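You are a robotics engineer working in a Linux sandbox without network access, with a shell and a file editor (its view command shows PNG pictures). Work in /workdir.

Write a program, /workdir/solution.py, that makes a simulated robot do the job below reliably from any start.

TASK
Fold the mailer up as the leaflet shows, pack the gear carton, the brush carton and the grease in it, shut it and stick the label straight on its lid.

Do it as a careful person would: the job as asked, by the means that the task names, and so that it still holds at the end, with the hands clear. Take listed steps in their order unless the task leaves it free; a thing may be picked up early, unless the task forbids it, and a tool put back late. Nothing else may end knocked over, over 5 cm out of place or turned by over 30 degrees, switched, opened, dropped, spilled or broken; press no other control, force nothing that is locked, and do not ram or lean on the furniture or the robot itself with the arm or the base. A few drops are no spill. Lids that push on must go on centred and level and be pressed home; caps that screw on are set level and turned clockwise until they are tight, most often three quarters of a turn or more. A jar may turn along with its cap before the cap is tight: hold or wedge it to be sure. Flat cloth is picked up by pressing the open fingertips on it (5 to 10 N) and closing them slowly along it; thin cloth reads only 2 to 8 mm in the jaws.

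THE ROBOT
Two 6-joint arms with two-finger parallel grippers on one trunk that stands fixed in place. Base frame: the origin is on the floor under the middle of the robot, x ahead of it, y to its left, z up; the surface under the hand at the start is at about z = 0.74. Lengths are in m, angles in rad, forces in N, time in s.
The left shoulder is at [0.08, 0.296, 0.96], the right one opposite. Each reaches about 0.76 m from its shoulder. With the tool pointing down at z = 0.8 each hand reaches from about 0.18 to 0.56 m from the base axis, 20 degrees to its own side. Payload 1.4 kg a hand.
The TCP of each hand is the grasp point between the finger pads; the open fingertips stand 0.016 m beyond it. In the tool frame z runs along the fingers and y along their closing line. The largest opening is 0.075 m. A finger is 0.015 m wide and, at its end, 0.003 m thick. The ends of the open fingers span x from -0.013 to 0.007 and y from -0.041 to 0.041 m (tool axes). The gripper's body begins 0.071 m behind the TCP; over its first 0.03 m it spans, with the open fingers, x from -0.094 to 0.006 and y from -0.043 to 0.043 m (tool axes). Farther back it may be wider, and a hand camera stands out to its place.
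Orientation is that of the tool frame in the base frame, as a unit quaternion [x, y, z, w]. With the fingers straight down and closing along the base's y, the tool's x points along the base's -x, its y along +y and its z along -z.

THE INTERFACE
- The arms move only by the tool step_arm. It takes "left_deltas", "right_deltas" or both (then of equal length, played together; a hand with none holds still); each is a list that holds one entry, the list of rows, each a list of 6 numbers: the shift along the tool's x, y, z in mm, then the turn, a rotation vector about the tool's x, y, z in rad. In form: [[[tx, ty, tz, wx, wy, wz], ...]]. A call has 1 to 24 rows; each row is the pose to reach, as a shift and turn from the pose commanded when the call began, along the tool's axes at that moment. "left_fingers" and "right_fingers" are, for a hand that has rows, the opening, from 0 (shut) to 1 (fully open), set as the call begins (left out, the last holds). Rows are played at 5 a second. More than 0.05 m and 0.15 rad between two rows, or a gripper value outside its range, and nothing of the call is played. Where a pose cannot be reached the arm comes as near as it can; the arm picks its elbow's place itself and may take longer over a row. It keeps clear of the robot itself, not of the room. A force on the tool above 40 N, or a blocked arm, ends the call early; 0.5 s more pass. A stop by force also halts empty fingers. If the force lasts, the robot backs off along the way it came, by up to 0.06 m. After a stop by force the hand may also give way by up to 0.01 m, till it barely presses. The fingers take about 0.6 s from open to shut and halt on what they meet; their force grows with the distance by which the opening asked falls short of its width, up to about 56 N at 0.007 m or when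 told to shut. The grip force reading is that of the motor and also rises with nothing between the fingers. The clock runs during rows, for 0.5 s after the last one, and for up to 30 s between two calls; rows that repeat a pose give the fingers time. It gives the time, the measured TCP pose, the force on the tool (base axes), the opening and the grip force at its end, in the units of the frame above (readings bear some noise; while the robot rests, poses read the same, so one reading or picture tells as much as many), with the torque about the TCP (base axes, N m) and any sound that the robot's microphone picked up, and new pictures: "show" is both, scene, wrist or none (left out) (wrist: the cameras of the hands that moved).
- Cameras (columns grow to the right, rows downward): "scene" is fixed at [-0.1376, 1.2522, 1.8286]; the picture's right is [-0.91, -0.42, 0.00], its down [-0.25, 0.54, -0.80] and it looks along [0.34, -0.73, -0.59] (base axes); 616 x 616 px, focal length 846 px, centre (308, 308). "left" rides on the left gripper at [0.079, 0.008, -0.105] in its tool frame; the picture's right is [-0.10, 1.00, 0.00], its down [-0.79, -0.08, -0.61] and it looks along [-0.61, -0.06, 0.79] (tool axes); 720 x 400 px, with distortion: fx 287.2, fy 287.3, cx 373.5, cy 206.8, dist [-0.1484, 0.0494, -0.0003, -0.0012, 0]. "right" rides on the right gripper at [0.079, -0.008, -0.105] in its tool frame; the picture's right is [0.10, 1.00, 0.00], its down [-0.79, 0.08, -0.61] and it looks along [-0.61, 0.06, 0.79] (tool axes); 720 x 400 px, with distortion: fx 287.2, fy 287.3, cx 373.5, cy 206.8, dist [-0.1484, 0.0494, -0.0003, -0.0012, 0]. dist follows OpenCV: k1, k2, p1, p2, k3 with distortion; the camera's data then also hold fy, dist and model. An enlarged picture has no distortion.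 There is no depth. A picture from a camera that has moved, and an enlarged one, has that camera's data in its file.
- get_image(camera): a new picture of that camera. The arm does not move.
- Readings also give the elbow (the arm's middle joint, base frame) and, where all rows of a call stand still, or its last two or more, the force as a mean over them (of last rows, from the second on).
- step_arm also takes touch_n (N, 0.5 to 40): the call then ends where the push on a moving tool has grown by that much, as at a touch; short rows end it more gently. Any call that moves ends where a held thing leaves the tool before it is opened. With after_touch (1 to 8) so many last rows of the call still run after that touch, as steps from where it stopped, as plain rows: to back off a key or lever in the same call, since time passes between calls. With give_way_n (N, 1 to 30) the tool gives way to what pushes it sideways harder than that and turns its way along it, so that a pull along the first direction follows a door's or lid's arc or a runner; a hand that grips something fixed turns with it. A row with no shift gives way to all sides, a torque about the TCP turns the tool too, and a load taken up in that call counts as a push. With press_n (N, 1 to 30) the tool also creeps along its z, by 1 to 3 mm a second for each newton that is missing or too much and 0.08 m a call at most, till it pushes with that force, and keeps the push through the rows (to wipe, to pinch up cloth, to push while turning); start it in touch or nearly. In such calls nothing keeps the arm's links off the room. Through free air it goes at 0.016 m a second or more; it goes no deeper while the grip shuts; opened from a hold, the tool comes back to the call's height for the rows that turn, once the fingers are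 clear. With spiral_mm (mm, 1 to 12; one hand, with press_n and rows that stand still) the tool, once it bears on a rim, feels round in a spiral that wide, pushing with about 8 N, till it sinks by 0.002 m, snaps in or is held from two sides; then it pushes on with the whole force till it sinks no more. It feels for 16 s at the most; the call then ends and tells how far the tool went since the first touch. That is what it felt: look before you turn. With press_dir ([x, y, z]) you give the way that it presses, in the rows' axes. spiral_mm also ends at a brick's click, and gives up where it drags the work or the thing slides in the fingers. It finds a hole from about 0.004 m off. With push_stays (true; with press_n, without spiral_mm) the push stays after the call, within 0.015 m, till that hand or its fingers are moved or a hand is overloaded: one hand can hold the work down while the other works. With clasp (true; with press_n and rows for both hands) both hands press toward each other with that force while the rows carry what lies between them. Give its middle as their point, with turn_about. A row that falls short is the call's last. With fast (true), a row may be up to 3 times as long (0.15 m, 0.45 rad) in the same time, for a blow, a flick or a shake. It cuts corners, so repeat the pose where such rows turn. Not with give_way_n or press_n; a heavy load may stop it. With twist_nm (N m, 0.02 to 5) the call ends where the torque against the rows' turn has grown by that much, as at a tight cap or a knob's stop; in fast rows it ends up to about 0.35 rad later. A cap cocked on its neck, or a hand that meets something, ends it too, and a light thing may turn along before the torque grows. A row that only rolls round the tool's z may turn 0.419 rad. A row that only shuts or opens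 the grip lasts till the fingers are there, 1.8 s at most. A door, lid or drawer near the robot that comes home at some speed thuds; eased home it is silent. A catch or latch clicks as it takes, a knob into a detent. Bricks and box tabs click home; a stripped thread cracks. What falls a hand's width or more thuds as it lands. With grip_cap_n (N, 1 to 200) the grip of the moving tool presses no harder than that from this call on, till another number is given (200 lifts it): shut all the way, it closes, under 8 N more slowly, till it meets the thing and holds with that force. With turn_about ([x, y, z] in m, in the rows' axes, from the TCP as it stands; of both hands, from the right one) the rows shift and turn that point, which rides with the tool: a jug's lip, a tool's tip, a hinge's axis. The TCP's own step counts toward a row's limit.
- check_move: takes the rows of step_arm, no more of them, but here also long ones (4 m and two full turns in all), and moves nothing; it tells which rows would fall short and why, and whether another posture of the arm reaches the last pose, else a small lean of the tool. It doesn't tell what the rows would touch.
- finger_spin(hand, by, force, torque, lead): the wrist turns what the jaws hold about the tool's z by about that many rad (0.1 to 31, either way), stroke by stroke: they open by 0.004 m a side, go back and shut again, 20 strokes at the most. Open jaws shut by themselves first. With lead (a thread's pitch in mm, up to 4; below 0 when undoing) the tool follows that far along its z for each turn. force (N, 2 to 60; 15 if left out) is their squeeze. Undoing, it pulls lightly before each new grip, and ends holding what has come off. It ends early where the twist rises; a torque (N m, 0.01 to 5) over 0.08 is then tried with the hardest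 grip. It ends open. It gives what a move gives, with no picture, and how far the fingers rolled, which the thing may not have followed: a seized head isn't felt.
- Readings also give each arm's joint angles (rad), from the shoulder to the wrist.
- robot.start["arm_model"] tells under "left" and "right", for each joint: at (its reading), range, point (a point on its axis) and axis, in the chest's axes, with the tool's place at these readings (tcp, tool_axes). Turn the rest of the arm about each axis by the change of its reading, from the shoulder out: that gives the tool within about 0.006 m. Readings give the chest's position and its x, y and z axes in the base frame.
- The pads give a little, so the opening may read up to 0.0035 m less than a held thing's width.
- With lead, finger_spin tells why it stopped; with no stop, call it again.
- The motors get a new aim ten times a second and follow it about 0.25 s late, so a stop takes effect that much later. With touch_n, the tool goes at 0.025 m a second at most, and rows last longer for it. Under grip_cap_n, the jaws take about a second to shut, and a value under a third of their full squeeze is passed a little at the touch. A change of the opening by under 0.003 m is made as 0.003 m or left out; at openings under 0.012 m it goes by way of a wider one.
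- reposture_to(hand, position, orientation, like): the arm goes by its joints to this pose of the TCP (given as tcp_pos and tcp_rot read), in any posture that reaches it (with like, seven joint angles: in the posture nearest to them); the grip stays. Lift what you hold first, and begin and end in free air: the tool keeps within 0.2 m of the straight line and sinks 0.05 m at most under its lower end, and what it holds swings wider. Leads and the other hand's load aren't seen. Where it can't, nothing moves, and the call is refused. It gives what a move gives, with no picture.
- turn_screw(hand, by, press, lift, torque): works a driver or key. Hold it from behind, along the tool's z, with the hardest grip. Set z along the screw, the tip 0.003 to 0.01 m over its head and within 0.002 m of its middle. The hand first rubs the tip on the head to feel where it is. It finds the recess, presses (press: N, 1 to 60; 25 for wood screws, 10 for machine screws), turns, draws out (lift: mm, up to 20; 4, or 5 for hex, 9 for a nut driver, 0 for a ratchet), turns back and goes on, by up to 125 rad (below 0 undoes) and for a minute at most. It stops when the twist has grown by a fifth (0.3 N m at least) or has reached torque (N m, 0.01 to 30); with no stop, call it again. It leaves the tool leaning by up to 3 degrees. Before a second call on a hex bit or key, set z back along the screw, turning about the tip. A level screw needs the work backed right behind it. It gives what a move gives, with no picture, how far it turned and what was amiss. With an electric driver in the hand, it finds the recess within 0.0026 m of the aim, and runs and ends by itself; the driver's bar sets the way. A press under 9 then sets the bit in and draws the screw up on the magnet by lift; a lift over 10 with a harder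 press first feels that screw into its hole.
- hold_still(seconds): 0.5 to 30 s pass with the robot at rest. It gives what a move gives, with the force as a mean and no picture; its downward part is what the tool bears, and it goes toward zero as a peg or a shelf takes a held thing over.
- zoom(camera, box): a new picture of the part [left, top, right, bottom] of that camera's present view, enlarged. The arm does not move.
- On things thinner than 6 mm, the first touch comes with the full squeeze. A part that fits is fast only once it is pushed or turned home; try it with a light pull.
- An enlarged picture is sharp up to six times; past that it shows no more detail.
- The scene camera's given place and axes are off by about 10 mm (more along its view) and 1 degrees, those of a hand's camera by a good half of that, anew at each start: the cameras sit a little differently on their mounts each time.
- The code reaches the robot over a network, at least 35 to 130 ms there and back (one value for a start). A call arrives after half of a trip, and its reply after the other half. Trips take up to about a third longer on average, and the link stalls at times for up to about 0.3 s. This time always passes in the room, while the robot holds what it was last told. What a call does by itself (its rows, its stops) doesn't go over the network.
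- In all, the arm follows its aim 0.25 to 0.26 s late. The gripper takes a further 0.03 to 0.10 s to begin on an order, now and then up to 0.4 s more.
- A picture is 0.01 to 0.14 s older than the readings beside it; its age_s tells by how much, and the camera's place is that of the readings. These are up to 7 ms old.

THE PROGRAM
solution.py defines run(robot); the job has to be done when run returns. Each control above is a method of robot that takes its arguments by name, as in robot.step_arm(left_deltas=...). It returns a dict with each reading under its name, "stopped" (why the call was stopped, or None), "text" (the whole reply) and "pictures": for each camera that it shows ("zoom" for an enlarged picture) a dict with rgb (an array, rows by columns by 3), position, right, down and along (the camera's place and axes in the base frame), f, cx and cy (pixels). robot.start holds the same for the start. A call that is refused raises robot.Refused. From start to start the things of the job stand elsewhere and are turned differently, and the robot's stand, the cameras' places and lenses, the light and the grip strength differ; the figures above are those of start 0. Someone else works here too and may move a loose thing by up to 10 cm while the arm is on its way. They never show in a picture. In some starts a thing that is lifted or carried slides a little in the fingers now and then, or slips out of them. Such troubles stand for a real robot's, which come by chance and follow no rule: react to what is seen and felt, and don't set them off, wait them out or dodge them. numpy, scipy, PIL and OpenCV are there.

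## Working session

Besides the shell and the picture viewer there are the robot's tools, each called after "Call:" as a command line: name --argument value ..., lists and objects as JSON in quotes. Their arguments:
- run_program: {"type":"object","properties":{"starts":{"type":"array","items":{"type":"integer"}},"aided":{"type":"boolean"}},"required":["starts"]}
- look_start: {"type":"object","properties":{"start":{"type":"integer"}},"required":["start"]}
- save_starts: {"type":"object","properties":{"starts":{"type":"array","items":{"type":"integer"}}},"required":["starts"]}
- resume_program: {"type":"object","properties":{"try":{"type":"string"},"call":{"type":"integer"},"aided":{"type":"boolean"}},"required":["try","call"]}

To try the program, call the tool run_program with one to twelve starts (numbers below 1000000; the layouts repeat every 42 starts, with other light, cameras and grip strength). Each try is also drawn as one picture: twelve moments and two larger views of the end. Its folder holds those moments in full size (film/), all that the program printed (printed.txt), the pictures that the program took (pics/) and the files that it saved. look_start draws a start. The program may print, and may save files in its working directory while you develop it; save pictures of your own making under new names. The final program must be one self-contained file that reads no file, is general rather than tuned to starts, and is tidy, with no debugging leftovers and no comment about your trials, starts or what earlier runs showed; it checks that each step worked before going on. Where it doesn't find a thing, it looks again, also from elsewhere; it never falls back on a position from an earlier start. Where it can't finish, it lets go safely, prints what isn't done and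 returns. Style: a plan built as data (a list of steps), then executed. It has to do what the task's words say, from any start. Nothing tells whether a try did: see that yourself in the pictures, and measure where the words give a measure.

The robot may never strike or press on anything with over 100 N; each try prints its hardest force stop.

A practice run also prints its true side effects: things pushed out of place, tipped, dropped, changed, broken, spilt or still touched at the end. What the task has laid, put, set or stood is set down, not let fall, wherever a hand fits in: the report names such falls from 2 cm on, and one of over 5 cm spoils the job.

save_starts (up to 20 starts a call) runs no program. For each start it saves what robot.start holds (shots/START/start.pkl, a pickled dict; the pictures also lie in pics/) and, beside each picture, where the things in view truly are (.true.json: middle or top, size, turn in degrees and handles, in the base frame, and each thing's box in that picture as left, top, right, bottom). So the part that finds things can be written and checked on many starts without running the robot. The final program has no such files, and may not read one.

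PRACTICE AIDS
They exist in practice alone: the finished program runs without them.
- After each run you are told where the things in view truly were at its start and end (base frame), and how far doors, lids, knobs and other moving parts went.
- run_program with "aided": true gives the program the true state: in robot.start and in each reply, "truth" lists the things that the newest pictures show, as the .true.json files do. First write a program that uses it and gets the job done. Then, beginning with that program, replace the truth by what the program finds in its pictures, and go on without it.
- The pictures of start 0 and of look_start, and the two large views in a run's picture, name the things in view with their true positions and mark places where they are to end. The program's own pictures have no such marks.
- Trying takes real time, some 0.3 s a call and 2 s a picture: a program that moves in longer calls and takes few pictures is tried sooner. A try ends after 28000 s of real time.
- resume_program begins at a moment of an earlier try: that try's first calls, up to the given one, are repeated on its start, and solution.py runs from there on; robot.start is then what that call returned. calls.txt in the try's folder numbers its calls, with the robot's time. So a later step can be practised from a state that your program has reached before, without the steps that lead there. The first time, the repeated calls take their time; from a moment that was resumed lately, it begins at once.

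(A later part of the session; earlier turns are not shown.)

```bash
cd /workdir && ls && wc -l src/*.py dev/*.py | tail -60 && cat src/a_math.py src/b_card.py
```

```text
__pycache__
dev
pics
runs
shots
solution.py
src
start0
v
   109 src/a_math.py
   102 src/b_card.py
   153 src/c_view.py
   278 src/d_arm.py
   114 src/e_calib.py
    47 src/f_hand.py
   127 src/g_fold.py
    40 src/h_walls.py
   120 src/i_sides.py
    30 dev/base0.py
    38 dev/bot1.py
    23 dev/coll.py
    69 dev/dry.py
    10 dev/e1.py
    60 dev/e1_old.py
    25 dev/e2.py
    17 dev/e_tilt.py
    18 dev/geo.py
    66 dev/harness.py
    58 dev/job.py
    37 dev/k0.py
   109 dev/kin.py
    17 dev/lay.py
     6 dev/lib.py
    26 dev/lib0.py
    14 dev/mont.py
    13 dev/outl.py
    24 dev/rect.py
    10 dev/survey.py
    13 dev/t1.py
    11 dev/t10.py
    17 dev/t12.py
    14 dev/t13.py
    24 dev/t2.py
    84 dev/t3.py
    10 dev/t4.py
    14 dev/t5.py
    15 dev/t6.py
    20 dev/t7.py
    16 dev/t8.py
    15 dev/t9.py
    26 dev/truth.py
    96 dev/vis0.py
  2135 total
import re
import time

import cv2
import numpy as np
from scipy.spatial.transform import Rotation

MM = 1e-3
HANDS = ("left", "right")
UP = np.array([0.0, 0.0, 1.0])
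BENCH = 0.74


# ---------------------------------------------------------------- poses

def turn(vector):
    """Rotation matrix of a rotation vector."""
    return cv2.Rodrigues(np.asarray(vector, float))[0]


def rotvec(matrix):
    return Rotation.from_matrix(matrix).as_rotvec()


def pose(position=(0, 0, 0), rotation=None):
    out = np.eye(4)
    out[:3, 3] = position
    if rotation is not None:
        out[:3, :3] = rotation
    return out


def inverse(frame):
    return pose(-frame[:3, :3].T @ frame[:3, 3], frame[:3, :3].T)


def apply(frame, points):
    return np.asarray(points, float) @ frame[:3, :3].T + frame[:3, 3]


def nudge(six):
    """Pose made of a shift and a rotation vector."""
    return pose(six[:3], turn(six[3:]))


def twist(frame):
    return np.r_[frame[:3, 3], rotvec(frame[:3, :3])]


def hinge(point, axis, angle):
    rotation = turn(np.asarray(axis, float) * angle)
    return pose(point - rotation @ point, rotation)


def blend(a, b, share):
    step = rotvec(a[:3, :3].T @ b[:3, :3])
    return pose(a[:3, 3] + share * (b[:3, 3] - a[:3, 3]), a[:3, :3] @ turn(step * share))


def unit(vector):
    vector = np.asarray(vector, float)
    return vector / np.linalg.norm(vector, axis=-1, keepdims=True)


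def flat_pose(x, y, yaw, z=0.0):
    return pose([x, y, z], turn(UP * yaw))


def heading(frame):
    return np.arctan2(frame[1, 0], frame[0, 0])


def wrap(angle, period=2 * np.pi):
    return (angle + period / 2) % period - period / 2


class Chain:
    """Kinematics of one arm in the base frame."""

    def __init__(self, model, chest):
        self.used = [k for k, axis in enumerate(model["axis"]) if np.any(axis)]
        self.axis = unit(np.array(model["axis"])[self.used] @ chest[:3, :3].T)
        self.point = apply(chest, np.array(model["point"])[self.used])
        self.at = np.array(model["at"])[self.used]
        self.low, self.high = np.array(model["range"])[self.used].T
        u, _, vt = np.linalg.svd(np.array(model["tool_axes"]).T)
        self.tool = chest @ pose(model["tcp"], u @ vt)

    def forward(self, q):
        """Tool pose, and a point on and the direction of each joint's axis."""
        frame, points, axes = np.eye(4), [], []
        for point, axis, angle in zip(self.point, self.axis, q - self.at):
            points.append(apply(frame, point))
            axes.append(frame[:3, :3] @ axis)
            frame = frame @ hinge(point, axis, angle)
        return frame @ self.tool, np.array(points), np.array(axes)

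    def solve(self, target, q):
        """Joint angles near q for a tool pose, and their distance from the joints' ends."""
        q = np.array(q, float)
        for _ in range(40):
            tool, points, axes = self.forward(q)
            error = np.r_[target[:3, 3] - tool[:3, 3], 0.2 * rotvec(target[:3, :3] @ tool[:3, :3].T)]
            if np.linalg.norm(error) < 2e-5:
                return q, min((q - self.low).min(), (self.high - q).min())
            jacobian = np.vstack([np.cross(axes, tool[:3, 3] - points).T, 0.2 * axes.T])
            step = np.linalg.solve(jacobian.T @ jacobian + 1e-5 * np.eye(6), jacobian.T @ error)
            q += step * min(1.0, 0.4 / np.abs(step).max())
        return q, -1.0


# ---------------------------------------------------------------- the mailer's cutting pattern
# Box frame: x to the box's right, y from its front to its back, z up, origin in the middle of the floor panel.

CARD = 2.8 * MM
HALF_LENGTH, HALF_DEPTH, WALL = 93.2, 56.5, 58.0


def _mirror(points, sx=1, sy=1):
    points = [(sx * x, sy * y) for x, y in points]
    return points if sx * sy > 0 else points[::-1]


def _symmetric(right_half):
    return right_half + _mirror(right_half, sx=-1)


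def _pattern():
    """name: (parent, point on the crease, crease axis, outline), in mm, outlines anticlockwise."""
    notch = [(9.3 * np.sin(a), -113.9 + 9.3 * np.cos(a)) for a in np.linspace(0.15, np.pi / 2, 5)]
    ear = [(90, 59.4), (136.8, 59.4), (141, 63.6), (141, 96.4), (116.6, 110.3), (90, 112)]
    outer = [(93.2, -56.5), (97.5, -57.5), (151.3, -57.5), (151.3, 57.5), (97.5, 57.5), (93.2, 56.5)]
    top = [(151.3, -53.5), (158.1, -53.2), (158.1, 53.2), (151.3, 53.5)]
    tabs = [(212.3, -50.5), (212.3, -40.2), (215.2, -38.5), (215.2, -20.5), (212.3, -18.6)]
    inner = [(158.1, -53.2)] + tabs + _mirror(tabs, sy=-1) + [(158.1, 53.2)]
    wing = [(82.2, 117.1), (89.2, 118.2), (97.9, 122), (106.3, 128.4), (114.5, 137.8), (122.6, 149.2),
            (130.5, 163.1), (130.5, 199.9), (82.2, 217.3)]
    tuck = [(77.2, 224.2), (77.2, 253.2), (75.8, 261.9), (70.8, 269.4), (63.7, 274.1), (54.5, 275.5)]
    panels = {
        "floor": (None, None, None, _symmetric([(93.2, -56.5), (93.2, 56.5)])),
        "front": ("floor", (0, -56.5), (-1, 0), _symmetric(notch + [(90, -113.9), (90, -56.5)])),
        "back": ("floor", (0, 56.5), (1, 0), _symmetric([(90, 56.5), (90, 114.5)])),
        "lid": ("back", (0, 114.5), (1, 0), _symmetric([(82.2, 114.5), (82.2, 224.2)])),
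        "tuck": ("lid", (0, 224.2), (1, 0), _symmetric(tuck)),
    }
    for s, side in ((1, "right"), (-1, "left")):
        axis = (0, -s)
        panels[side + " front ear"] = ("front", (90 * s, 0), axis, _mirror(ear, s, -1))
        panels[side + " back ear"] = ("back", (90 * s, 0), axis, _mirror(ear, s))
        panels[side + " outer"] = ("floor", (93.2 * s, 0), axis, _mirror(outer, s))
        panels[side + " top"] = (side + " outer", (151.3 * s, 0), axis, _mirror(top, s))
        panels[side + " inner"] = (side + " top", (158.1 * s, 0), axis, _mirror(inner, s))
        panels[side + " wing"] = ("lid", (82.2 * s, 0), axis, _mirror(wing, s))
    return panels


PANELS = _pattern()
CREASES = [name for name in PANELS if name != "floor"]
SLOTS = [_mirror([(83.8, 17.8), (88.3, 17.8), (88.3, 41.3), (83.8, 41.3)], sx, sy)
         for sx in (1, -1) for sy in (1, -1)]


def panel_frames(angles):
    """For crease angles in degrees: each panel's map from the flat pattern to the box frame."""
    frames = {"floor": np.eye(4)}
    for name in CREASES:
        parent, point, axis, _ = PANELS[name]
        fold = hinge(np.r_[point, 0] * MM, np.r_[axis, 0], np.radians(angles.get(name, 0.0)))
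        frames[name] = frames[parent] @ fold
    return frames


def _inside(outline, points):
    """Which of these 2-D points lie within the polygon."""
    a = np.asarray(outline, float)
    b = np.roll(a, -1, 0)
    x, y = points[:, :1], points[:, 1:2]
    rise = np.where(b[:, 1] == a[:, 1], 1e-9, b[:, 1] - a[:, 1])
    crossing = ((a[:, 1] > y) != (b[:, 1] > y)) & (x < a[:, 0] + (y - a[:, 1]) * (b[:, 0] - a[:, 0]) / rise)
    return crossing.sum(1) % 2 == 1


def _edge_samples(outline, spacing):
    """Points along a polygon and their outward normals."""
    a = np.asarray(outline, float)
    points, normals = [], []
    for p, q in zip(a, np.roll(a, -1, 0)):
        count = int(np.linalg.norm(q - p) / spacing)
        for k in range(count):
            points.append(p + (q - p) * (k + 0.5) / count)
            normals.append(unit([q[1] - p[1], p[0] - q[0]]))
    return np.reshape(points, (-1, 2)), np.reshape(normals, (-1, 2))


def _blank_rim(spacing=4.0):
    """The flat blank's free edges, slots included, on its upper face."""
    points, normals = [], []
    for *_, outline in PANELS.values():
        p, n = _edge_samples(outline, spacing)
        free = ~np.any([_inside(other[3], p + gap * n) for other in PANELS.values() for gap in (1, 4, 7)], 0)
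        points.append(p[free])
        normals.append(n[free])
    for slot in SLOTS:
        p, n = _edge_samples(slot, spacing)
        points.append(p)
        normals.append(-n)
    points, normals = np.vstack(points), np.vstack(normals)
    return np.c_[points * MM, np.full(len(points), CARD / 2)], np.c_[normals, np.zeros(len(points))]


RIM_POINTS, RIM_NORMALS = _blank_rim()
```

```bash
cd /workdir && cat src/c_view.py src/d_arm.py
```

```text
# ---------------------------------------------------------------- pictures

class View:
    """One picture with its lens; frame is the camera's pose (x right, y down, z along)."""

    def __init__(self, picture):
        self.rgb = np.asarray(picture["rgb"])
        self.f = np.array([picture["f"], picture.get("fy", picture["f"])], float)
        self.centre = np.array([picture["cx"], picture["cy"]], float) - 0.5
        self.dist = np.asarray(picture.get("dist", np.zeros(5)), float)
        u, _, vt = np.linalg.svd(np.array([picture["right"], picture["down"], picture["along"]]).T)
        self.frame = pose(picture["position"], u @ vt)
        self.smooth = cv2.GaussianBlur(self.rgb.astype(np.float32), (0, 0), 0.6)

    def pixels(self, local):
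        """Pixels of points given in the camera's axes; nan where the lens can't see them."""
        xy = local[..., :2] / np.maximum(local[..., 2:], 1e-3)
        x, y = xy[..., 0], xy[..., 1]
        r2 = x * x + y * y
        k1, k2, p1, p2, k3 = self.dist
        gain = 1 + r2 * (k1 + r2 * (k2 + r2 * k3))
        bent = np.stack([x * gain + 2 * p1 * x * y + p2 * (r2 + 2 * x * x),
                         y * gain + 2 * p2 * x * y + p1 * (r2 + 2 * y * y)], -1)
        return np.where((local[..., 2:] > 0.02) & (r2[..., None] < 4), bent * self.f + self.centre, np.nan)

    def project(self, points, frame=None):
        return self.pixels(apply(inverse(self.frame if frame is None else frame), points))

    def rays(self, pixels):
        """Directions of these pixels in the camera's axes."""
        lens = np.array([[self.f[0], 0, self.centre[0]], [0, self.f[1], self.centre[1]], [0, 0, 1]])
        stop = (cv2.TERM_CRITERIA_COUNT, 30, 0)
        xy = cv2.undistortPointsIter(np.reshape(pixels, (-1, 1, 2)).astype(float), lens, self.dist, None, None, stop)
        return np.c_[xy.reshape(-1, 2), np.ones(len(xy))]

    def holds(self, pixels, margin=2):
        rows, columns = self.rgb.shape[:2]
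        u, v = np.nan_to_num(pixels[..., 0], nan=-99), np.nan_to_num(pixels[..., 1], nan=-99)
        return (u > margin) & (u < columns - 1 - margin) & (v > margin) & (v < rows - 1 - margin)

    def colours(self, pixels):
        """Colours at a 2-D array of pixels."""
        grid = np.nan_to_num(pixels, nan=-99).astype(np.float32)
        return cv2.remap(self.smooth, grid[..., 0], grid[..., 1], cv2.INTER_LINEAR)


def is_card(rgb):
    r, g, b = np.moveaxis(rgb, -1, 0)
    return (r > 1.03 * g) & (r < 1.6 * g) & (g > 1.08 * b) & (r > 1.22 * b) & (r < 2.6 * b) & (r > 45)


def is_bench(rgb):
    r, g, b = np.moveaxis(rgb, -1, 0)
    return (g > 1.12 * r) & (g > 0.98 * b)


def find_rim(view, frame, reach):
    """Matches of the flat blank's rim for a camera pose in the box frame: points, image normals, found pixels."""
    at = view.project(RIM_POINTS, frame)
    tangent = view.project(RIM_POINTS + np.cross(UP, RIM_NORMALS) * MM, frame) - at
    seen = view.holds(at, 4) & np.isfinite(tangent).all(1)
    if seen.sum() < 10:
        return np.zeros((0, 3)), np.zeros((0, 2)), np.zeros((0, 2))
    at, tangent = at[seen], unit(tangent[seen])
    normal = np.c_[-tangent[:, 1], tangent[:, 0]]
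    steps = np.arange(-reach - 3, reach + 3.01, 0.5)
    strip = view.colours(at[:, None] + steps[None, :, None] * normal[:, None])
    red = strip[..., 0]
    drop = np.zeros_like(red)
    drop[:, 1:-1] = red[:, :-2] - red[:, 2:]
    card, bench = is_card(strip), is_bench(strip)
    fits = np.zeros_like(card)
    fits[:, 6:-6] = card[:, 2:-10] & (bench[:, 10:-2] | bench[:, 12:] | bench[:, 8:-4])
    score = drop * fits * (1 - 0.5 * np.abs(steps) / (reach + 3))
    best = score.argmax(1).clip(1, len(steps) - 2)
    k = np.arange(len(at))
    before, peak, after = drop[k, best - 1], drop[k, best], drop[k, best + 1]
    good = (score[k, best] > 5) & (peak >= before) & (peak >= after)
    offset = steps[best] + 0.25 * (before - after) / np.minimum(before - 2 * peak + after, -1e-3)
    return RIM_POINTS[seen][good], normal[good], (at + offset[:, None] * normal)[good]


def fit_camera(view, frame, reaches=(8, 4, 2, 2)):
    """The camera's pose in the box frame from the flat blank's rim: pose, covariance, quality."""
    for reach in reaches:
        points, normal, found = find_rim(view, frame, reach)
        if len(points) < 30:
            return frame, None, 0.0
        for _ in range(4):
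            def misfit(six):
                return np.nan_to_num(((view.project(points, frame @ nudge(six)) - found) * normal).sum(1))
            r = misfit(np.zeros(6))
            jacobian = np.stack([(misfit(e * 1e-5) - r) / 1e-5 for e in np.eye(6)], 1)
            weighted = jacobian.T / (1 + (r / max(reach / 4, 0.4)) ** 2) / 0.4 ** 2
            damping = np.diag([1e4] * 3 + [1e3] * 3) * reach ** 2
            frame = frame @ nudge(-np.linalg.solve(weighted @ jacobian + damping, weighted @ r))
    return frame, np.linalg.inv(weighted @ jacobian + np.eye(6)), float((np.abs(r) < 0.6).sum())


def top_view(view, frame, z, origin, shape, cell):
    """The picture laid on the level plane at height z; rows run along y, columns along x."""
    rows, columns = np.indices(shape)
    points = np.stack([origin[0] + columns * cell, origin[1] + rows * cell, np.full(shape, z)], -1)
    at = view.project(points, frame)
    return view.colours(at), view.holds(at)


def search_blank(view, frame, keep=3):
    """Likely poses of the flat blank on the bench, best first."""
    cell, half = 0.008, 42
    origin = np.array([-0.25, -0.75])
    rgb, seen = top_view(view, frame, BENCH, origin, (190, 160), cell)
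    card, bench = (is_card(rgb) & seen).astype(np.float32), (is_bench(rgb) & seen).astype(np.float32)
    found = []
    for yaw in np.radians(np.arange(0, 360, 5)):
        shape = np.zeros((2 * half + 1,) * 2, np.uint8)
        for *_, outline in PANELS.values():
            corners = np.array(outline) * MM @ turn(UP * yaw)[:2, :2].T / cell + half
            cv2.fillPoly(shape, [np.round(corners * 16).astype(np.int32)], 1, shift=4)
        ring = cv2.dilate(shape, np.ones((7, 7), np.uint8)) - shape
        score = cv2.matchTemplate(card - bench, shape - ring.astype(np.float32), cv2.TM_CCORR)
        _, top, _, (column, row) = cv2.minMaxLoc(score)
        found.append((top, yaw, origin + (np.array([column, row]) + half) * cell))
    chosen = []
    for top, yaw, place in sorted(found, key=lambda f: -f[0]):
        if top > 300 and all(abs(wrap(yaw - heading(other))) > 0.15 for other in chosen):
            chosen.append(flat_pose(*place, yaw, BENCH + CARD / 2))
    return chosen[:keep]


def lock_on_blank(view, frame, blank=None):
    """Camera pose in the box frame, from a guess of the blank's pose or else by search; None if it isn't seen."""
    best = (None, None, 0.0)
    if blank is not None:
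        best = fit_camera(view, inverse(blank) @ frame, (12, 8, 4, 2, 2))
    if not rim_agrees(view, *best):
        for guess in search_blank(view, frame):
            fit = fit_camera(view, inverse(guess) @ frame, (20, 15, 12, 8, 4, 2, 2))
            best = max(best, fit, key=lambda f: f[2])
    return best[:2] if rim_agrees(view, *best) else None


def rim_agrees(view, frame, covariance, quality):
    """Whether a fit explains nearly all of the rim that is in the open."""
    if covariance is None or quality < 70:
        return False
    inner = view.project(RIM_POINTS - 0.004 * RIM_NORMALS, frame)
    outer = view.project(RIM_POINTS + 0.004 * RIM_NORMALS, frame)
    seen = view.holds(inner) & view.holds(outer)
    inner, outer = view.colours(inner[None])[0], view.colours(outer[None])[0]
    return quality > 0.6 * (seen & (is_card(inner) | is_bench(inner)) & (is_card(outer) | is_bench(outer))).sum()


# ---------------------------------------------------------------- the arms and their errors
# The motors' readings miss the real hand by millimetres and degrees. Each arm gets a model of that:
# joint offsets, sag, small shifts of each joint's axis and of the camera, fitted to pictures of the blank.

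TIP = pose([-0.001, 0, 0.016])
DEG = np.pi / 180
ERROR_MEAN = np.r_[np.zeros(6), np.array([0, 0.03, 0.015, 0.28, 0.46, 0]) * DEG,
                   0, 0, -0.002, 0, -0.85 * DEG, 0, np.zeros(36)]
ERROR_SPREAD = np.r_[0.01, 0.01, 0.012, 0.06, 0.035, 0.045, np.array([1e-3, 0.02, 0.02, 0.06, 0.08, 1e-3]) * DEG,
                     0.014, 0.005, 0.003, 0.004, 0.005, 0.01,
                     np.ravel([[shift * MM] * 3 + [6e-4] * 3 for shift in (0.3, 1.8, 2.2, 0.5, 0.6)]),
                     [0.0045] * 3, [0.004] * 3]
PLAY = np.array([0, 0, 0, 0.1, 0.07, 0]) * DEG
STIFFNESS = np.array([80.0, 80, 80, 10, 10, 10])
FRICTION = np.array([0.13, 0.23, 0.18, 0.1, 0.25, 0.18]) * DEG
NO_PUSH = np.zeros(3)


class Failed(Exception):
    """A step did not work out."""


class Arm:
    def __init__(self, name, start):
        self.name = name
        self.side = 1 if name == "left" else -1
        chest = pose(start["chest position"], turn(rotvec(np.array(start["chest axes"]).T)))
        self.chain = Chain(start["arm_model"][name], chest)
        self.real = Chain(start["arm_model"][name], chest)
        self.take_reading(start)
        self.mount = inverse(self.read) @ View(start["pictures"][name]).frame
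        self.set_errors(ERROR_MEAN.copy())
        self.resync()

    def take_reading(self, reply):
        rotation = Rotation.from_quat(reply[self.name + "_tcp_rot"]).as_matrix()
        self.read = pose(reply[self.name + "_tcp_pos"], rotation)
        self.q = self.chain.solve(self.read, np.array(reply[self.name + "_joint angles"])[self.chain.used])[0]
        self.width = reply[self.name + "_gripper_width"]

    def resync(self):
        """Take the present pose for the commanded one."""
        self.command, self.q_command, self.q_aim, self.lead = self.read, self.q, self.q, np.zeros(6)
        self.aim, self.push = self.tip, NO_PUSH

    def set_errors(self, errors):
        self.errors = errors
        frame = np.eye(4)
        for k, (point, axis) in enumerate(zip(self.chain.point, self.chain.axis)):
            frame = frame @ pose(point) @ nudge(errors[12 + 6 * k:18 + 6 * k]) @ pose(-point)
            self.real.point[k], self.real.axis[k] = apply(frame, point), frame[:3, :3] @ axis
            frame = frame @ hinge(point, axis, errors[k])
        self.real.tool = frame @ self.chain.tool @ TIP
        self.camera = inverse(TIP) @ self.mount @ nudge(errors[-6:])

    def weight_torques(self, q):
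        tool, points, axes = self.chain.forward(q)
        centres = [(points[k] + points[k + 1]) / 2 for k in (1, 2, 3)] + [points[5], apply(tool, [-0.04, 0, -0.1])]
        torques = np.zeros(6)
        for k, (centre, mass) in enumerate(zip(centres, (1.2, 1.0, 0.45, 0.4, 0.7)), 2):
            lever = centre - points[:k]
            torques[:k] -= 9.81 * mass * (axes[:k, 0] * lever[:, 1] - axes[:k, 1] * lever[:, 0])
        return torques

    def sag(self, q):
        torques = self.weight_torques(q)
        return self.errors[6:12] * torques + PLAY * np.tanh(torques / 0.05)

    def tip_at(self, q):
        """Real pose of the fingertips' middle for these joint readings."""
        return self.real.forward(q + self.sag(q))[0]

    @property
    def strain(self):
        """The joints' torques against what the hand touches."""
        return STIFFNESS * (self.q_command - self.lead - self.q)

    @property
    def tip(self):
        return self.tip_at(self.q - self.errors[6:12] * self.strain)

    def levers(self, q):
        """Joint torques for each newton at the fingertips."""
        tool, points, axes = self.chain.forward(q)
        return np.cross(axes, apply(tool, TIP[:3, 3]) - points)

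    @property
    def force(self):
        """The force with which the fingertips push, from the joints' give."""
        weights = 1 / (STIFFNESS * FRICTION.clip(0.2 * DEG))
        return np.linalg.lstsq(self.levers(self.q) * weights[:, None], self.strain * weights, rcond=None)[0]

    def joints_for(self, tip, near):
        """Joint readings that bring the real fingertips to this pose, and their margin to the joints' ends."""
        q, margin = self.real.solve(tip, near)
        return q - self.sag(q), margin

    def order(self, q, push):
        """The tool pose to command next, leading the joints by their friction and by their give under the push."""
        self.lead = np.clip(self.lead + 2 * (q - self.q_aim), -FRICTION, FRICTION)
        self.q_aim, self.aim, self.push = q, self.tip_at(q), push
        self.q_command = q + self.lead + (1 / STIFFNESS + self.errors[6:12]) * (self.levers(q) @ push)
        self.command = self.chain.forward(self.q_command)[0]
        return self.command

    def camera_model(self, q):
        """The real camera pose, with its derivatives (in its own axes) by the errors and by the joints."""
        tip, points, axes = self.real.forward(q + self.sag(q))
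        frame = tip @ self.camera
        back, lever = frame[:3, :3].T, frame[:3, 3] - points
        joints = np.vstack([back @ np.cross(axes, lever).T, back @ axes.T])
        columns = [joints, joints * self.weight_torques(q)]
        link = np.eye(3)
        for k in range(6):
            columns.append(np.block([[back @ link, back @ np.cross(link.T, lever[k]).T],
                                     [np.zeros((3, 3)), back @ link]]))
            link = turn(axes[k] * (q[k] - self.chain.at[k] + self.errors[k])) @ link
        return frame, np.hstack(columns + [np.eye(6)]), joints


class Survey:
    """Fits both arms' errors, the scene camera's pose and the blank's places to all sightings of the flat blank."""

    def __init__(self, arms, scene_frame):
        self.arms, self.given = arms, scene_frame
        self.scene_error = np.zeros(6)
        self.places, self.sightings = [], []

    @property
    def scene(self):
        return self.given @ nudge(self.scene_error)

    def blank(self, index=-1):
        return flat_pose(*self.places[index], BENCH + CARD / 2)

    def new_place(self, frame):
        self.places.append(np.r_[frame[:2, 3], heading(frame)])

    def add(self, camera, in_box, covariance):
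        q = self.arms[camera].q.copy() if camera in HANDS else None
        self.sightings.append((camera, q, len(self.places) - 1, in_box, covariance))

    def solve(self, rounds=3):
        n = len(ERROR_MEAN)
        slots = {"left": slice(0, n), "right": slice(n, 2 * n), "scene": slice(2 * n, 2 * n + 6)}
        spread = np.r_[ERROR_SPREAD, ERROR_SPREAD, [0.01] * 3, [0.012] * 3, np.ones(3 * len(self.places))]
        for _ in range(rounds):
            x = np.r_[self.arms["left"].errors, self.arms["right"].errors, self.scene_error, np.ravel(self.places)]
            normal = np.diag(spread ** -2)
            pull = normal @ (np.r_[ERROR_MEAN, ERROR_MEAN, np.zeros(6), np.ravel(self.places)] - x)
            for camera, q, place, in_box, covariance in self.sightings:
                jacobian = np.zeros((6, len(x)))
                noise = covariance + np.diag([3e-4] * 3 + [6e-4] * 3) ** 2
                if camera == "scene":
                    frame, jacobian[:, slots[camera]] = self.scene, np.eye(6)
                else:
                    frame, jacobian[:, slots[camera]], joints = self.arms[camera].camera_model(q)
                    noise = noise + (joints * (np.array([1.6, 0.4, 0.1, 0.7, 0.4, 0.3]) * 1e-3) ** 2) @ joints.T
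                blank, back = self.blank(place), frame[:3, :3].T
                first = 2 * n + 6 + 3 * place
                jacobian[:3, first:first + 2] = -back[:, :2]
                jacobian[:, first + 2] = -np.r_[back @ np.cross(UP, frame[:3, 3] - blank[:3, 3]), back @ UP]
                error = twist(inverse(frame) @ blank @ in_box)
                weight = np.linalg.inv(noise)
                if len(self.sightings) > 8 and np.linalg.norm(error[:3]) < 0.015:
                    weight /= 1 + error @ weight @ error / 40
                normal += jacobian.T @ weight @ jacobian
                pull += jacobian.T @ weight @ error
            x += np.linalg.solve(normal, pull)
            for name in HANDS:
                self.arms[name].set_errors(x[slots[name]])
            self.scene_error, self.places = x[slots["scene"]], list(x[2 * n + 6:].reshape(-1, 3))
        self.covariance = np.linalg.inv(normal)
        for arm in self.arms.values():
            arm.aim = arm.tip_at(arm.q_aim)


def tool_axes(facing, lean=0.0, towards=0.0):
    """Fingers down with the camera looking to the heading facing, then the tips leant out to a heading (degrees)."""
    upright = turn(UP * facing * DEG) @ np.diag([-1.0, 1.0, -1.0])
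    return turn(np.array([np.sin(towards * DEG), -np.cos(towards * DEG), 0]) * lean * DEG) @ upright


def waypoints(path):
    """A path as a list of (pose, push)."""
    return [point if isinstance(point, tuple) else (point, NO_PUSH)
            for point in (path if isinstance(path, list) else [path])]


class Rig:
    """The robot, driven by real fingertip poses."""

    def __init__(self, robot):
        self.robot = robot
        self.arms = {name: Arm(name, robot.start) for name in HANDS}
        self.reply, self.clicks = robot.start, 0

    def note(self, reply):
        self.reply = reply
        self.clicks += reply["text"].count("click")
        for arm in self.arms.values():
            arm.take_reading(reply)
        return reply

    def look(self, camera):
        return View(self.robot.get_image(camera=camera)["pictures"][camera])

    def zoom(self, camera, box):
        return View(self.robot.zoom(camera=camera, box=[int(v) for v in box])["pictures"]["zoom"])

    def rows(self, paths, pace):
        """Each hand's joints and push, row by row; raises Failed where a row can't be reached."""
        paths = {name: waypoints(path) for name, path in paths.items()}
        last = {name: (self.arms[name].aim, self.arms[name].push) for name in paths}
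        joints = {name: self.arms[name].q_aim for name in paths}
        rows = []
        for k in range(max(len(path) for path in paths.values())):
            goal = {name: path[min(k, len(path) - 1)] for name, path in paths.items()}
            count = 1
            for name in paths:
                step = twist(inverse(last[name][0]) @ goal[name][0])
                needs = (np.linalg.norm(step[:3]) / pace, np.linalg.norm(step[3:]) / min(0.11, 10 * pace),
                         np.linalg.norm(goal[name][1] - last[name][1]) / 2.5)
                count = max(count, int(np.ceil(max(needs) - 0.05)))
            for share in np.arange(1, count + 1) / count:
                row = {}
                for name in paths:
                    (a, push_a), (b, push_b) = last[name], goal[name]
                    joints[name], margin = self.arms[name].joints_for(blend(a, b, share), joints[name])
                    if margin < 0.03:
                        raise Failed(f"the {name} hand can't reach {np.round(b[:3, 3], 3)}")
                    row[name] = joints[name], push_a + share * (push_b - push_a)
                rows.append(row)
            last = goal
        return rows

    def move(self, paths, pace=0.03, fingers=None, rest=1, carrying=False, **options):
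        """Follow lists of fingertip poses, each with a push if need be, at pace metres a row.
        Card that brushes both fingers passes for a held thing; unless carrying, its leaving stops nothing."""
        rows, brushes = self.rows(paths, pace), 4
        rows += [rows[-1]] * rest
        for name, width in (fingers or {}).items():
            options[name + "_fingers"] = float(np.clip(width / 0.075, 0, 1))
        while rows:
            size = int(np.ceil(len(rows) / np.ceil(len(rows) / 24)))
            for name in rows[0]:
                arm = self.arms[name]
                origin = inverse(arm.command)
                deltas = [twist(origin @ arm.order(*row[name])) for row in rows[:size]]
                options[name + "_deltas"] = [np.round(np.array(deltas) / [MM, MM, MM, 1, 1, 1], 5).tolist()]
            reply = self.note(self.robot.step_arm(**options))
            stop = reply["stopped"] or ("a hand fell short of its path" if "out of reach" in reply["text"] else "")
            if stop:
                idle = {name: (arm.aim, arm.push) for name, arm in self.arms.items() if name not in paths}
                for arm in self.arms.values():
                    arm.resync()
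                row = re.search(r"row (\d+)", stop)
                if carrying or not row or "left the tool" not in stop or not brushes:
                    raise Failed(stop)
                size, brushes = max(int(row.group(1)) - 1, 0), brushes - 1
                goal = {name: (self.arms[name].tip_at(q), push) for name, (q, push) in rows[size].items()}
                self.move({**goal, **idle}, 0.02, rest=0)
            rows = rows[size:]
        return reply

    def wait(self, seconds):
        self.note(self.robot.hold_still(seconds=seconds))

    def settle(self, name, target, within=0.7 * MM, tries=4):
        """Bring a free hand onto the target in spite of the joints' friction."""
        arm = self.arms[name]
        for _ in range(tries):
            miss = target[:3, 3] - arm.tip[:3, 3]
            if np.linalg.norm(miss) < within:
                break
            self.move({name: pose(arm.aim[:3, 3] + miss, target[:3, :3])}, 0.004)
```

```bash
cd /workdir && cat src/e_calib.py src/f_hand.py src/g_fold.py
```

```text
# ---------------------------------------------------------------- getting to know the arms

def hand_hull(width=0.0):
    """Corner points of the hand in the fingertip frame."""
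    points = []
    for s in (1, -1):
        for x0, x1, thick, z in ((-5, 6, 2.5, 0), (-36, 8, 6, -30), (-52, 8, 14, -48), (-95, 8, 24, -66),
                                 (-95, 8, 24, -87)):
            points += [(x, s * (width / MM / 2 + thick), z) for x in (x0, x1)]
        points += [(x, s * 45, z) for x in (-95, 8) for z in (-87, -117)]
        points += [(x, s * 28, z) for x in (62, 100) for z in (-103, -143)]
        points += [(x, s * 35, -240) for x in (-80, -10)]
    return np.array(points) * MM


def park_pose(arm):
    return pose([0.25, 0.40 * arm.side, 0.95], tool_axes(-20 * arm.side))


def reachable(rig, name, path):
    try:
        rig.rows({name: path}, 0.04)
    except Failed:
        return False
    return True


def sight_blank(rig, survey, camera):
    """Take a picture and, if it shows the flat blank, add it to the survey."""
    view = rig.look(camera)
    frame = survey.scene if camera == "scene" else rig.arms[camera].tip @ rig.arms[camera].camera
    found = lock_on_blank(view, frame, survey.blank())
    if found:
        survey.add(camera, *found)
    return found is not None


def viewing_poses(arm, blank):
    """Varied poses of a hand from which its camera sees much of the blank, with their joints."""
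    random = np.random.default_rng(0)
    rim, hull, found = apply(blank, RIM_POINTS), hand_hull(), []
    for _ in range(1500):
        place = random.uniform([0.24, -0.08, 0.83], [0.52, 0.26, 0.90]) * [1, arm.side, 1]
        radial = np.degrees(np.arctan2(*(place - arm.chain.point[0])[1::-1]))
        axes = tool_axes(radial + random.uniform(-100, 100), random.uniform(0, 50), radial + random.uniform(-140, 140))
        tip = pose(place, axes)
        local = apply(inverse(tip @ arm.camera), rim)
        x, y = (local[:, :2] / np.maximum(local[:, 2:], 1e-3)).T
        seen = (np.abs(x) < 1.3) & (y > -0.7) & (y < 0.55) & (np.abs(x) > 0.6 * y)
        corners = apply(tip, hull)
        if seen.mean() > 0.55 and corners[:, 2].min() > 0.825 and corners[:, 0].max() < 0.58 \
                and corners[:, 0].min() > 0.17:
            q, margin = arm.joints_for(tip, arm.q)
            if margin > 0.15:
                found.append((tip, q))
        if len(found) == 90:
            break
    return found


def calibrate(rig, survey, name, pictures):
    """Look at the blank from the poses that tell most about this arm's errors."""
    arm = rig.arms[name]
    first = HANDS.index(name) * len(ERROR_MEAN)
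    candidates = viewing_poses(arm, survey.blank())
    noise = np.array([6e-4] * 3 + [1.5e-3] * 3)
    slopes = [arm.camera_model(q)[1] / noise[:, None] for _, q in candidates]
    while pictures and candidates:
        covariance = survey.covariance[first:, first:][:len(ERROR_MEAN), :len(ERROR_MEAN)]
        gains = [np.linalg.slogdet(np.eye(6) + s @ covariance @ s.T)[1] for s in slopes]
        for k in np.argsort(gains)[::-1]:
            tip = candidates[k][0]
            middle = blend(arm.aim, tip, 0.5)
            middle[2, 3] += max(0.0, 0.85 - apply(middle, hand_hull())[:, 2].min())
            if reachable(rig, name, [middle, tip]):
                break
        else:
            return
        del candidates[k], slopes[k]
        rig.move({name: [middle, tip]}, 0.04, {name: 0.0}, rest=2)
        if sight_blank(rig, survey, name):
            survey.solve()
            pictures -= 1


def park(rig, names=HANDS):
    """Lift the hands and take them to their sides."""
    paths = {}
    for name in names:
        arm = rig.arms[name]
        goal = park_pose(arm)
        for rise in (0.90, 0.87, 0.84, 0.0):
            lifted = arm.aim.copy()
            lifted[2, 3] = max(lifted[2, 3], rise)
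            paths[name] = [lifted, goal]
            if reachable(rig, name, paths[name]):
                break
    rig.move(paths, 0.04)


def first_survey(rig):
    """Find the blank in the first pictures."""
    views = {camera: View(picture) for camera, picture in rig.robot.start["pictures"].items()}
    survey = Survey(rig.arms, views["scene"].frame)
    for camera, view in sorted(views.items(), key=lambda item: item[0] != "scene"):
        found = lock_on_blank(view, view.frame)
        if found:
            if not survey.places:
                survey.new_place(view.frame @ inverse(found[0]))
            survey.add(camera, *found)
    survey.solve()
    return survey


# ---------------------------------------------------------------- hand poses at the box
# Places are in mm in the box frame, z above the bench. Side 1 is as written, side -1 its mirror image.

CREASE_MOMENT = 0.8
WORKER = {1: "right", -1: "left"}
HOLDER = {1: "left", -1: "right"}
SECTIONS = np.array([(0, -5, 6, 2.5), (30, -36, 8, 6), (48, -52, 8, 14), (66, -95, 8, 24), (87, -95, 8, 24)])


def finger_points(width=0.0):
    """Points on both fingers in the fingertip frame."""
    points = []
    for up in np.r_[0:30:1.5, 30:88:4]:
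        x0, x1, thick = (np.interp(up, SECTIONS[:, 0], SECTIONS[:, k]) for k in (1, 2, 3))
        points += [(x, s * (width / MM / 2 + y), -up) for x in np.linspace(x0, x1, 4) for y in (0, thick) for s in (1, -1)]
    return np.array(points) * MM


def hand_axes(side, facing, pitch=0.0, roll=0.0):
    """Tool axes in the box frame. Facing 0 looks to the back, 90 to the left; pitch leans the fingertips
    the way the hand faces, roll to the left of that."""
    upright = turn(UP * (90 + side * facing) * DEG) @ np.diag([-1.0, 1.0, -1.0])
    return upright @ turn([-side * roll * DEG, 0, 0]) @ turn([0, -pitch * DEG, 0])


def hand_at(side, x, y, z, axes, point=(0, 0)):
    """Fingertip pose in the box frame that puts this point of the fingertips at the place."""
    place = np.array([side * x, y, z]) * MM - UP * CARD / 2
    return pose(place, hand_axes(side, *axes)) @ pose([-point[0] * MM, -side * point[1] * MM, 0])


def behind(frame, panel, side, spot, edge, axes):
    """Fingertip pose at which the shut fingers touch a panel's outer face. The tips aim at a spot of the flat
    pattern, or nearer to the edge beyond it where the edge would else meet the fingers high up."""
    for x, y in np.linspace(spot, edge, 30):
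        tip = pose(apply(frame, [side * x * MM, y * MM, 0]), hand_axes(side, *axes))
        points = apply(inverse(frame) @ tip, SHUT_FINGERS)
        depth = np.where(_inside(PANELS[panel][3], points[:, :2] / MM), points[:, 2], -1.0)
        if SHUT_FINGERS[depth.argmax(), 2] > -23 * MM:
            break
    tip[:3, 3] -= frame[:3, 2] * (depth.max() + CARD / 2)
    return tip


SHUT_FINGERS = finger_points()


# ---------------------------------------------------------------- folding

BRIDGE = (-90, 32, 0)
CORNER = (6, 0)


class Move:
    """Paths of the hands in the box frame, with the pace and the options to play them by."""

    def __init__(self, paths, pace=0.03, fingers=None, dwell=0.0, exact=False, firm=False, **options):
        self.paths = {name: waypoints(path) for name, path in paths.items()}
        self.pace, self.fingers, self.dwell, self.options = pace, fingers, dwell, options
        self.exact, self.firm = exact, firm


def to_world(job, path):
    """A path of poses, or poses with pushes, from the box frame to the base frame."""
    return [(job.box @ tip, job.box[:3, :3] @ push) for tip, push in waypoints(path)]


def go(job, paths, pace=0.03, fingers=None, **options):
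    return job.rig.move({name: to_world(job, path) for name, path in paths.items()}, pace, fingers, **options)


def play(job, moves):
    for move in moves:
        go(job, move.paths, move.pace, move.fingers, **move.options)
        if move.exact:
            for name, path in move.paths.items():
                finish_push(job, name, *path[-1])
        if move.firm:
            for name in move.paths:
                arm = job.rig.arms[name]
                if np.linalg.norm((arm.aim - arm.tip)[:3, 3]) > 0.012:
                    raise Failed(f"the {name} hand slid off")
        if move.dwell:
            job.rig.wait(move.dwell)
        job.rep('.', *move.paths)


def finish_push(job, name, tip, push):
    """Get the fingers right to the end of a push."""
    arm, way, aim = job.rig.arms[name], unit(push), tip
    for _ in range(3):
        short = (tip - inverse(job.box) @ arm.tip)[:3, 3] @ way
        if abs(short) < 0.8 * MM:
            break
        aim = pose(np.clip(short, -0.006, 0.006) * way) @ aim
        go(job, {name: (aim, push)})


def raised(tip, rise):
    return pose(tip[:3, 3] + UP * rise * MM, tip[:3, :3])


def shifted(tip, side, x, y, z):
    return pose(np.array([side * x, y, z]) * MM) @ tip


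def press(newtons):
    return np.array([0.0, 0.0, -newtons])


def slack(path):
    return [tip for tip, _ in path]


def spring_back(peak):
    return 0.6 * (peak - 8)


def grip_bridge(job, name, side, x):
    """Pinch the card between two slots, with the fingertips' corners in the slots."""
    arm = job.rig.arms[name]
    down = hand_at(side, x + 0.8, 0, 2, BRIDGE, CORNER)
    go(job, {name: [raised(down, 70), raised(down, 8)]}, fingers={name: 0.055})
    offset = np.zeros(3)
    for _ in range(3):
        aim = pose(offset) @ down
        go(job, {name: [raised(aim, 6), aim, (aim, press(6))]}, 0.005)
        miss = (down - inverse(job.box) @ arm.tip)[:3, 3] * [1, 1, 0]
        job.rep('bridge', name)
        if abs(miss[0]) < 1.5 * MM:
            break
        offset += miss
    go(job, {name: (aim, press(6))}, fingers={name: 0.0}, grip_cap_n=35, rest=8)
    job.rep('pinched', name)
    if not 0.031 < arm.width < 0.037:
        raise Failed("the fingers missed the slots")
    job.grip = hand_at(side, x + 0.8, 0, 0.5, BRIDGE, CORNER)
    go(job, {name: job.grip})


def tilted(y, angle):
    """The box tilted about a line on the bench that runs across it."""
    return hinge(np.array([0, y * MM, -CARD / 2]), [1, 0, 0], angle * DEG)


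def arc(angles, crease, side, contact, first, last, force=0.0, grip=0.0):
    """Path that folds a crease from one angle to another by pushing on a panel.
    While the panel is low, a push toward the crease keeps its edge from sliding down the finger."""
    panel, spot, edge, stances = contact
    path = []
    for angle in np.linspace(first, last, int(np.ceil(abs(last - first) / 8)) + 1):
        frame = panel_frames({**angles, crease: angle})[panel]
        axes = [np.interp(angle, list(stances), values) for values in zip(*stances.values())]
        inward = np.cross(frame[:3, :3] @ np.r_[PANELS[crease][2], 0], frame[:3, 2])
        push = force * frame[:3, 2] + grip * max(np.cos(angle * DEG), 0) * inward
        path.append((behind(frame, panel, side, spot, edge, axes), push))
    return path


def bear_down(name, tip, newtons):
    """Build up a press in stages, so that a hand that finds nothing under it doesn't run far."""
    return [Move({name: (tip, press(force))}, 0.006, firm=True) for force in np.linspace(5, newtons, 1 + round(newtons / 10))]


def hold_down(name, tip, width, newtons=15):
    """Pin the card to the bench with both fingertips."""
    return [Move({name: [raised(tip, 80), raised(tip, 8)]}, fingers={name: width * MM}, grip_cap_n=200),
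            Move({name: tip}, 0.006, rest=0)] + bear_down(name, tip, newtons)


def lift_off(name, tip, rise=80):
    return [Move({name: [tip, raised(tip, 8)]}, 0.006), Move({name: raised(tip, rise)})]
```

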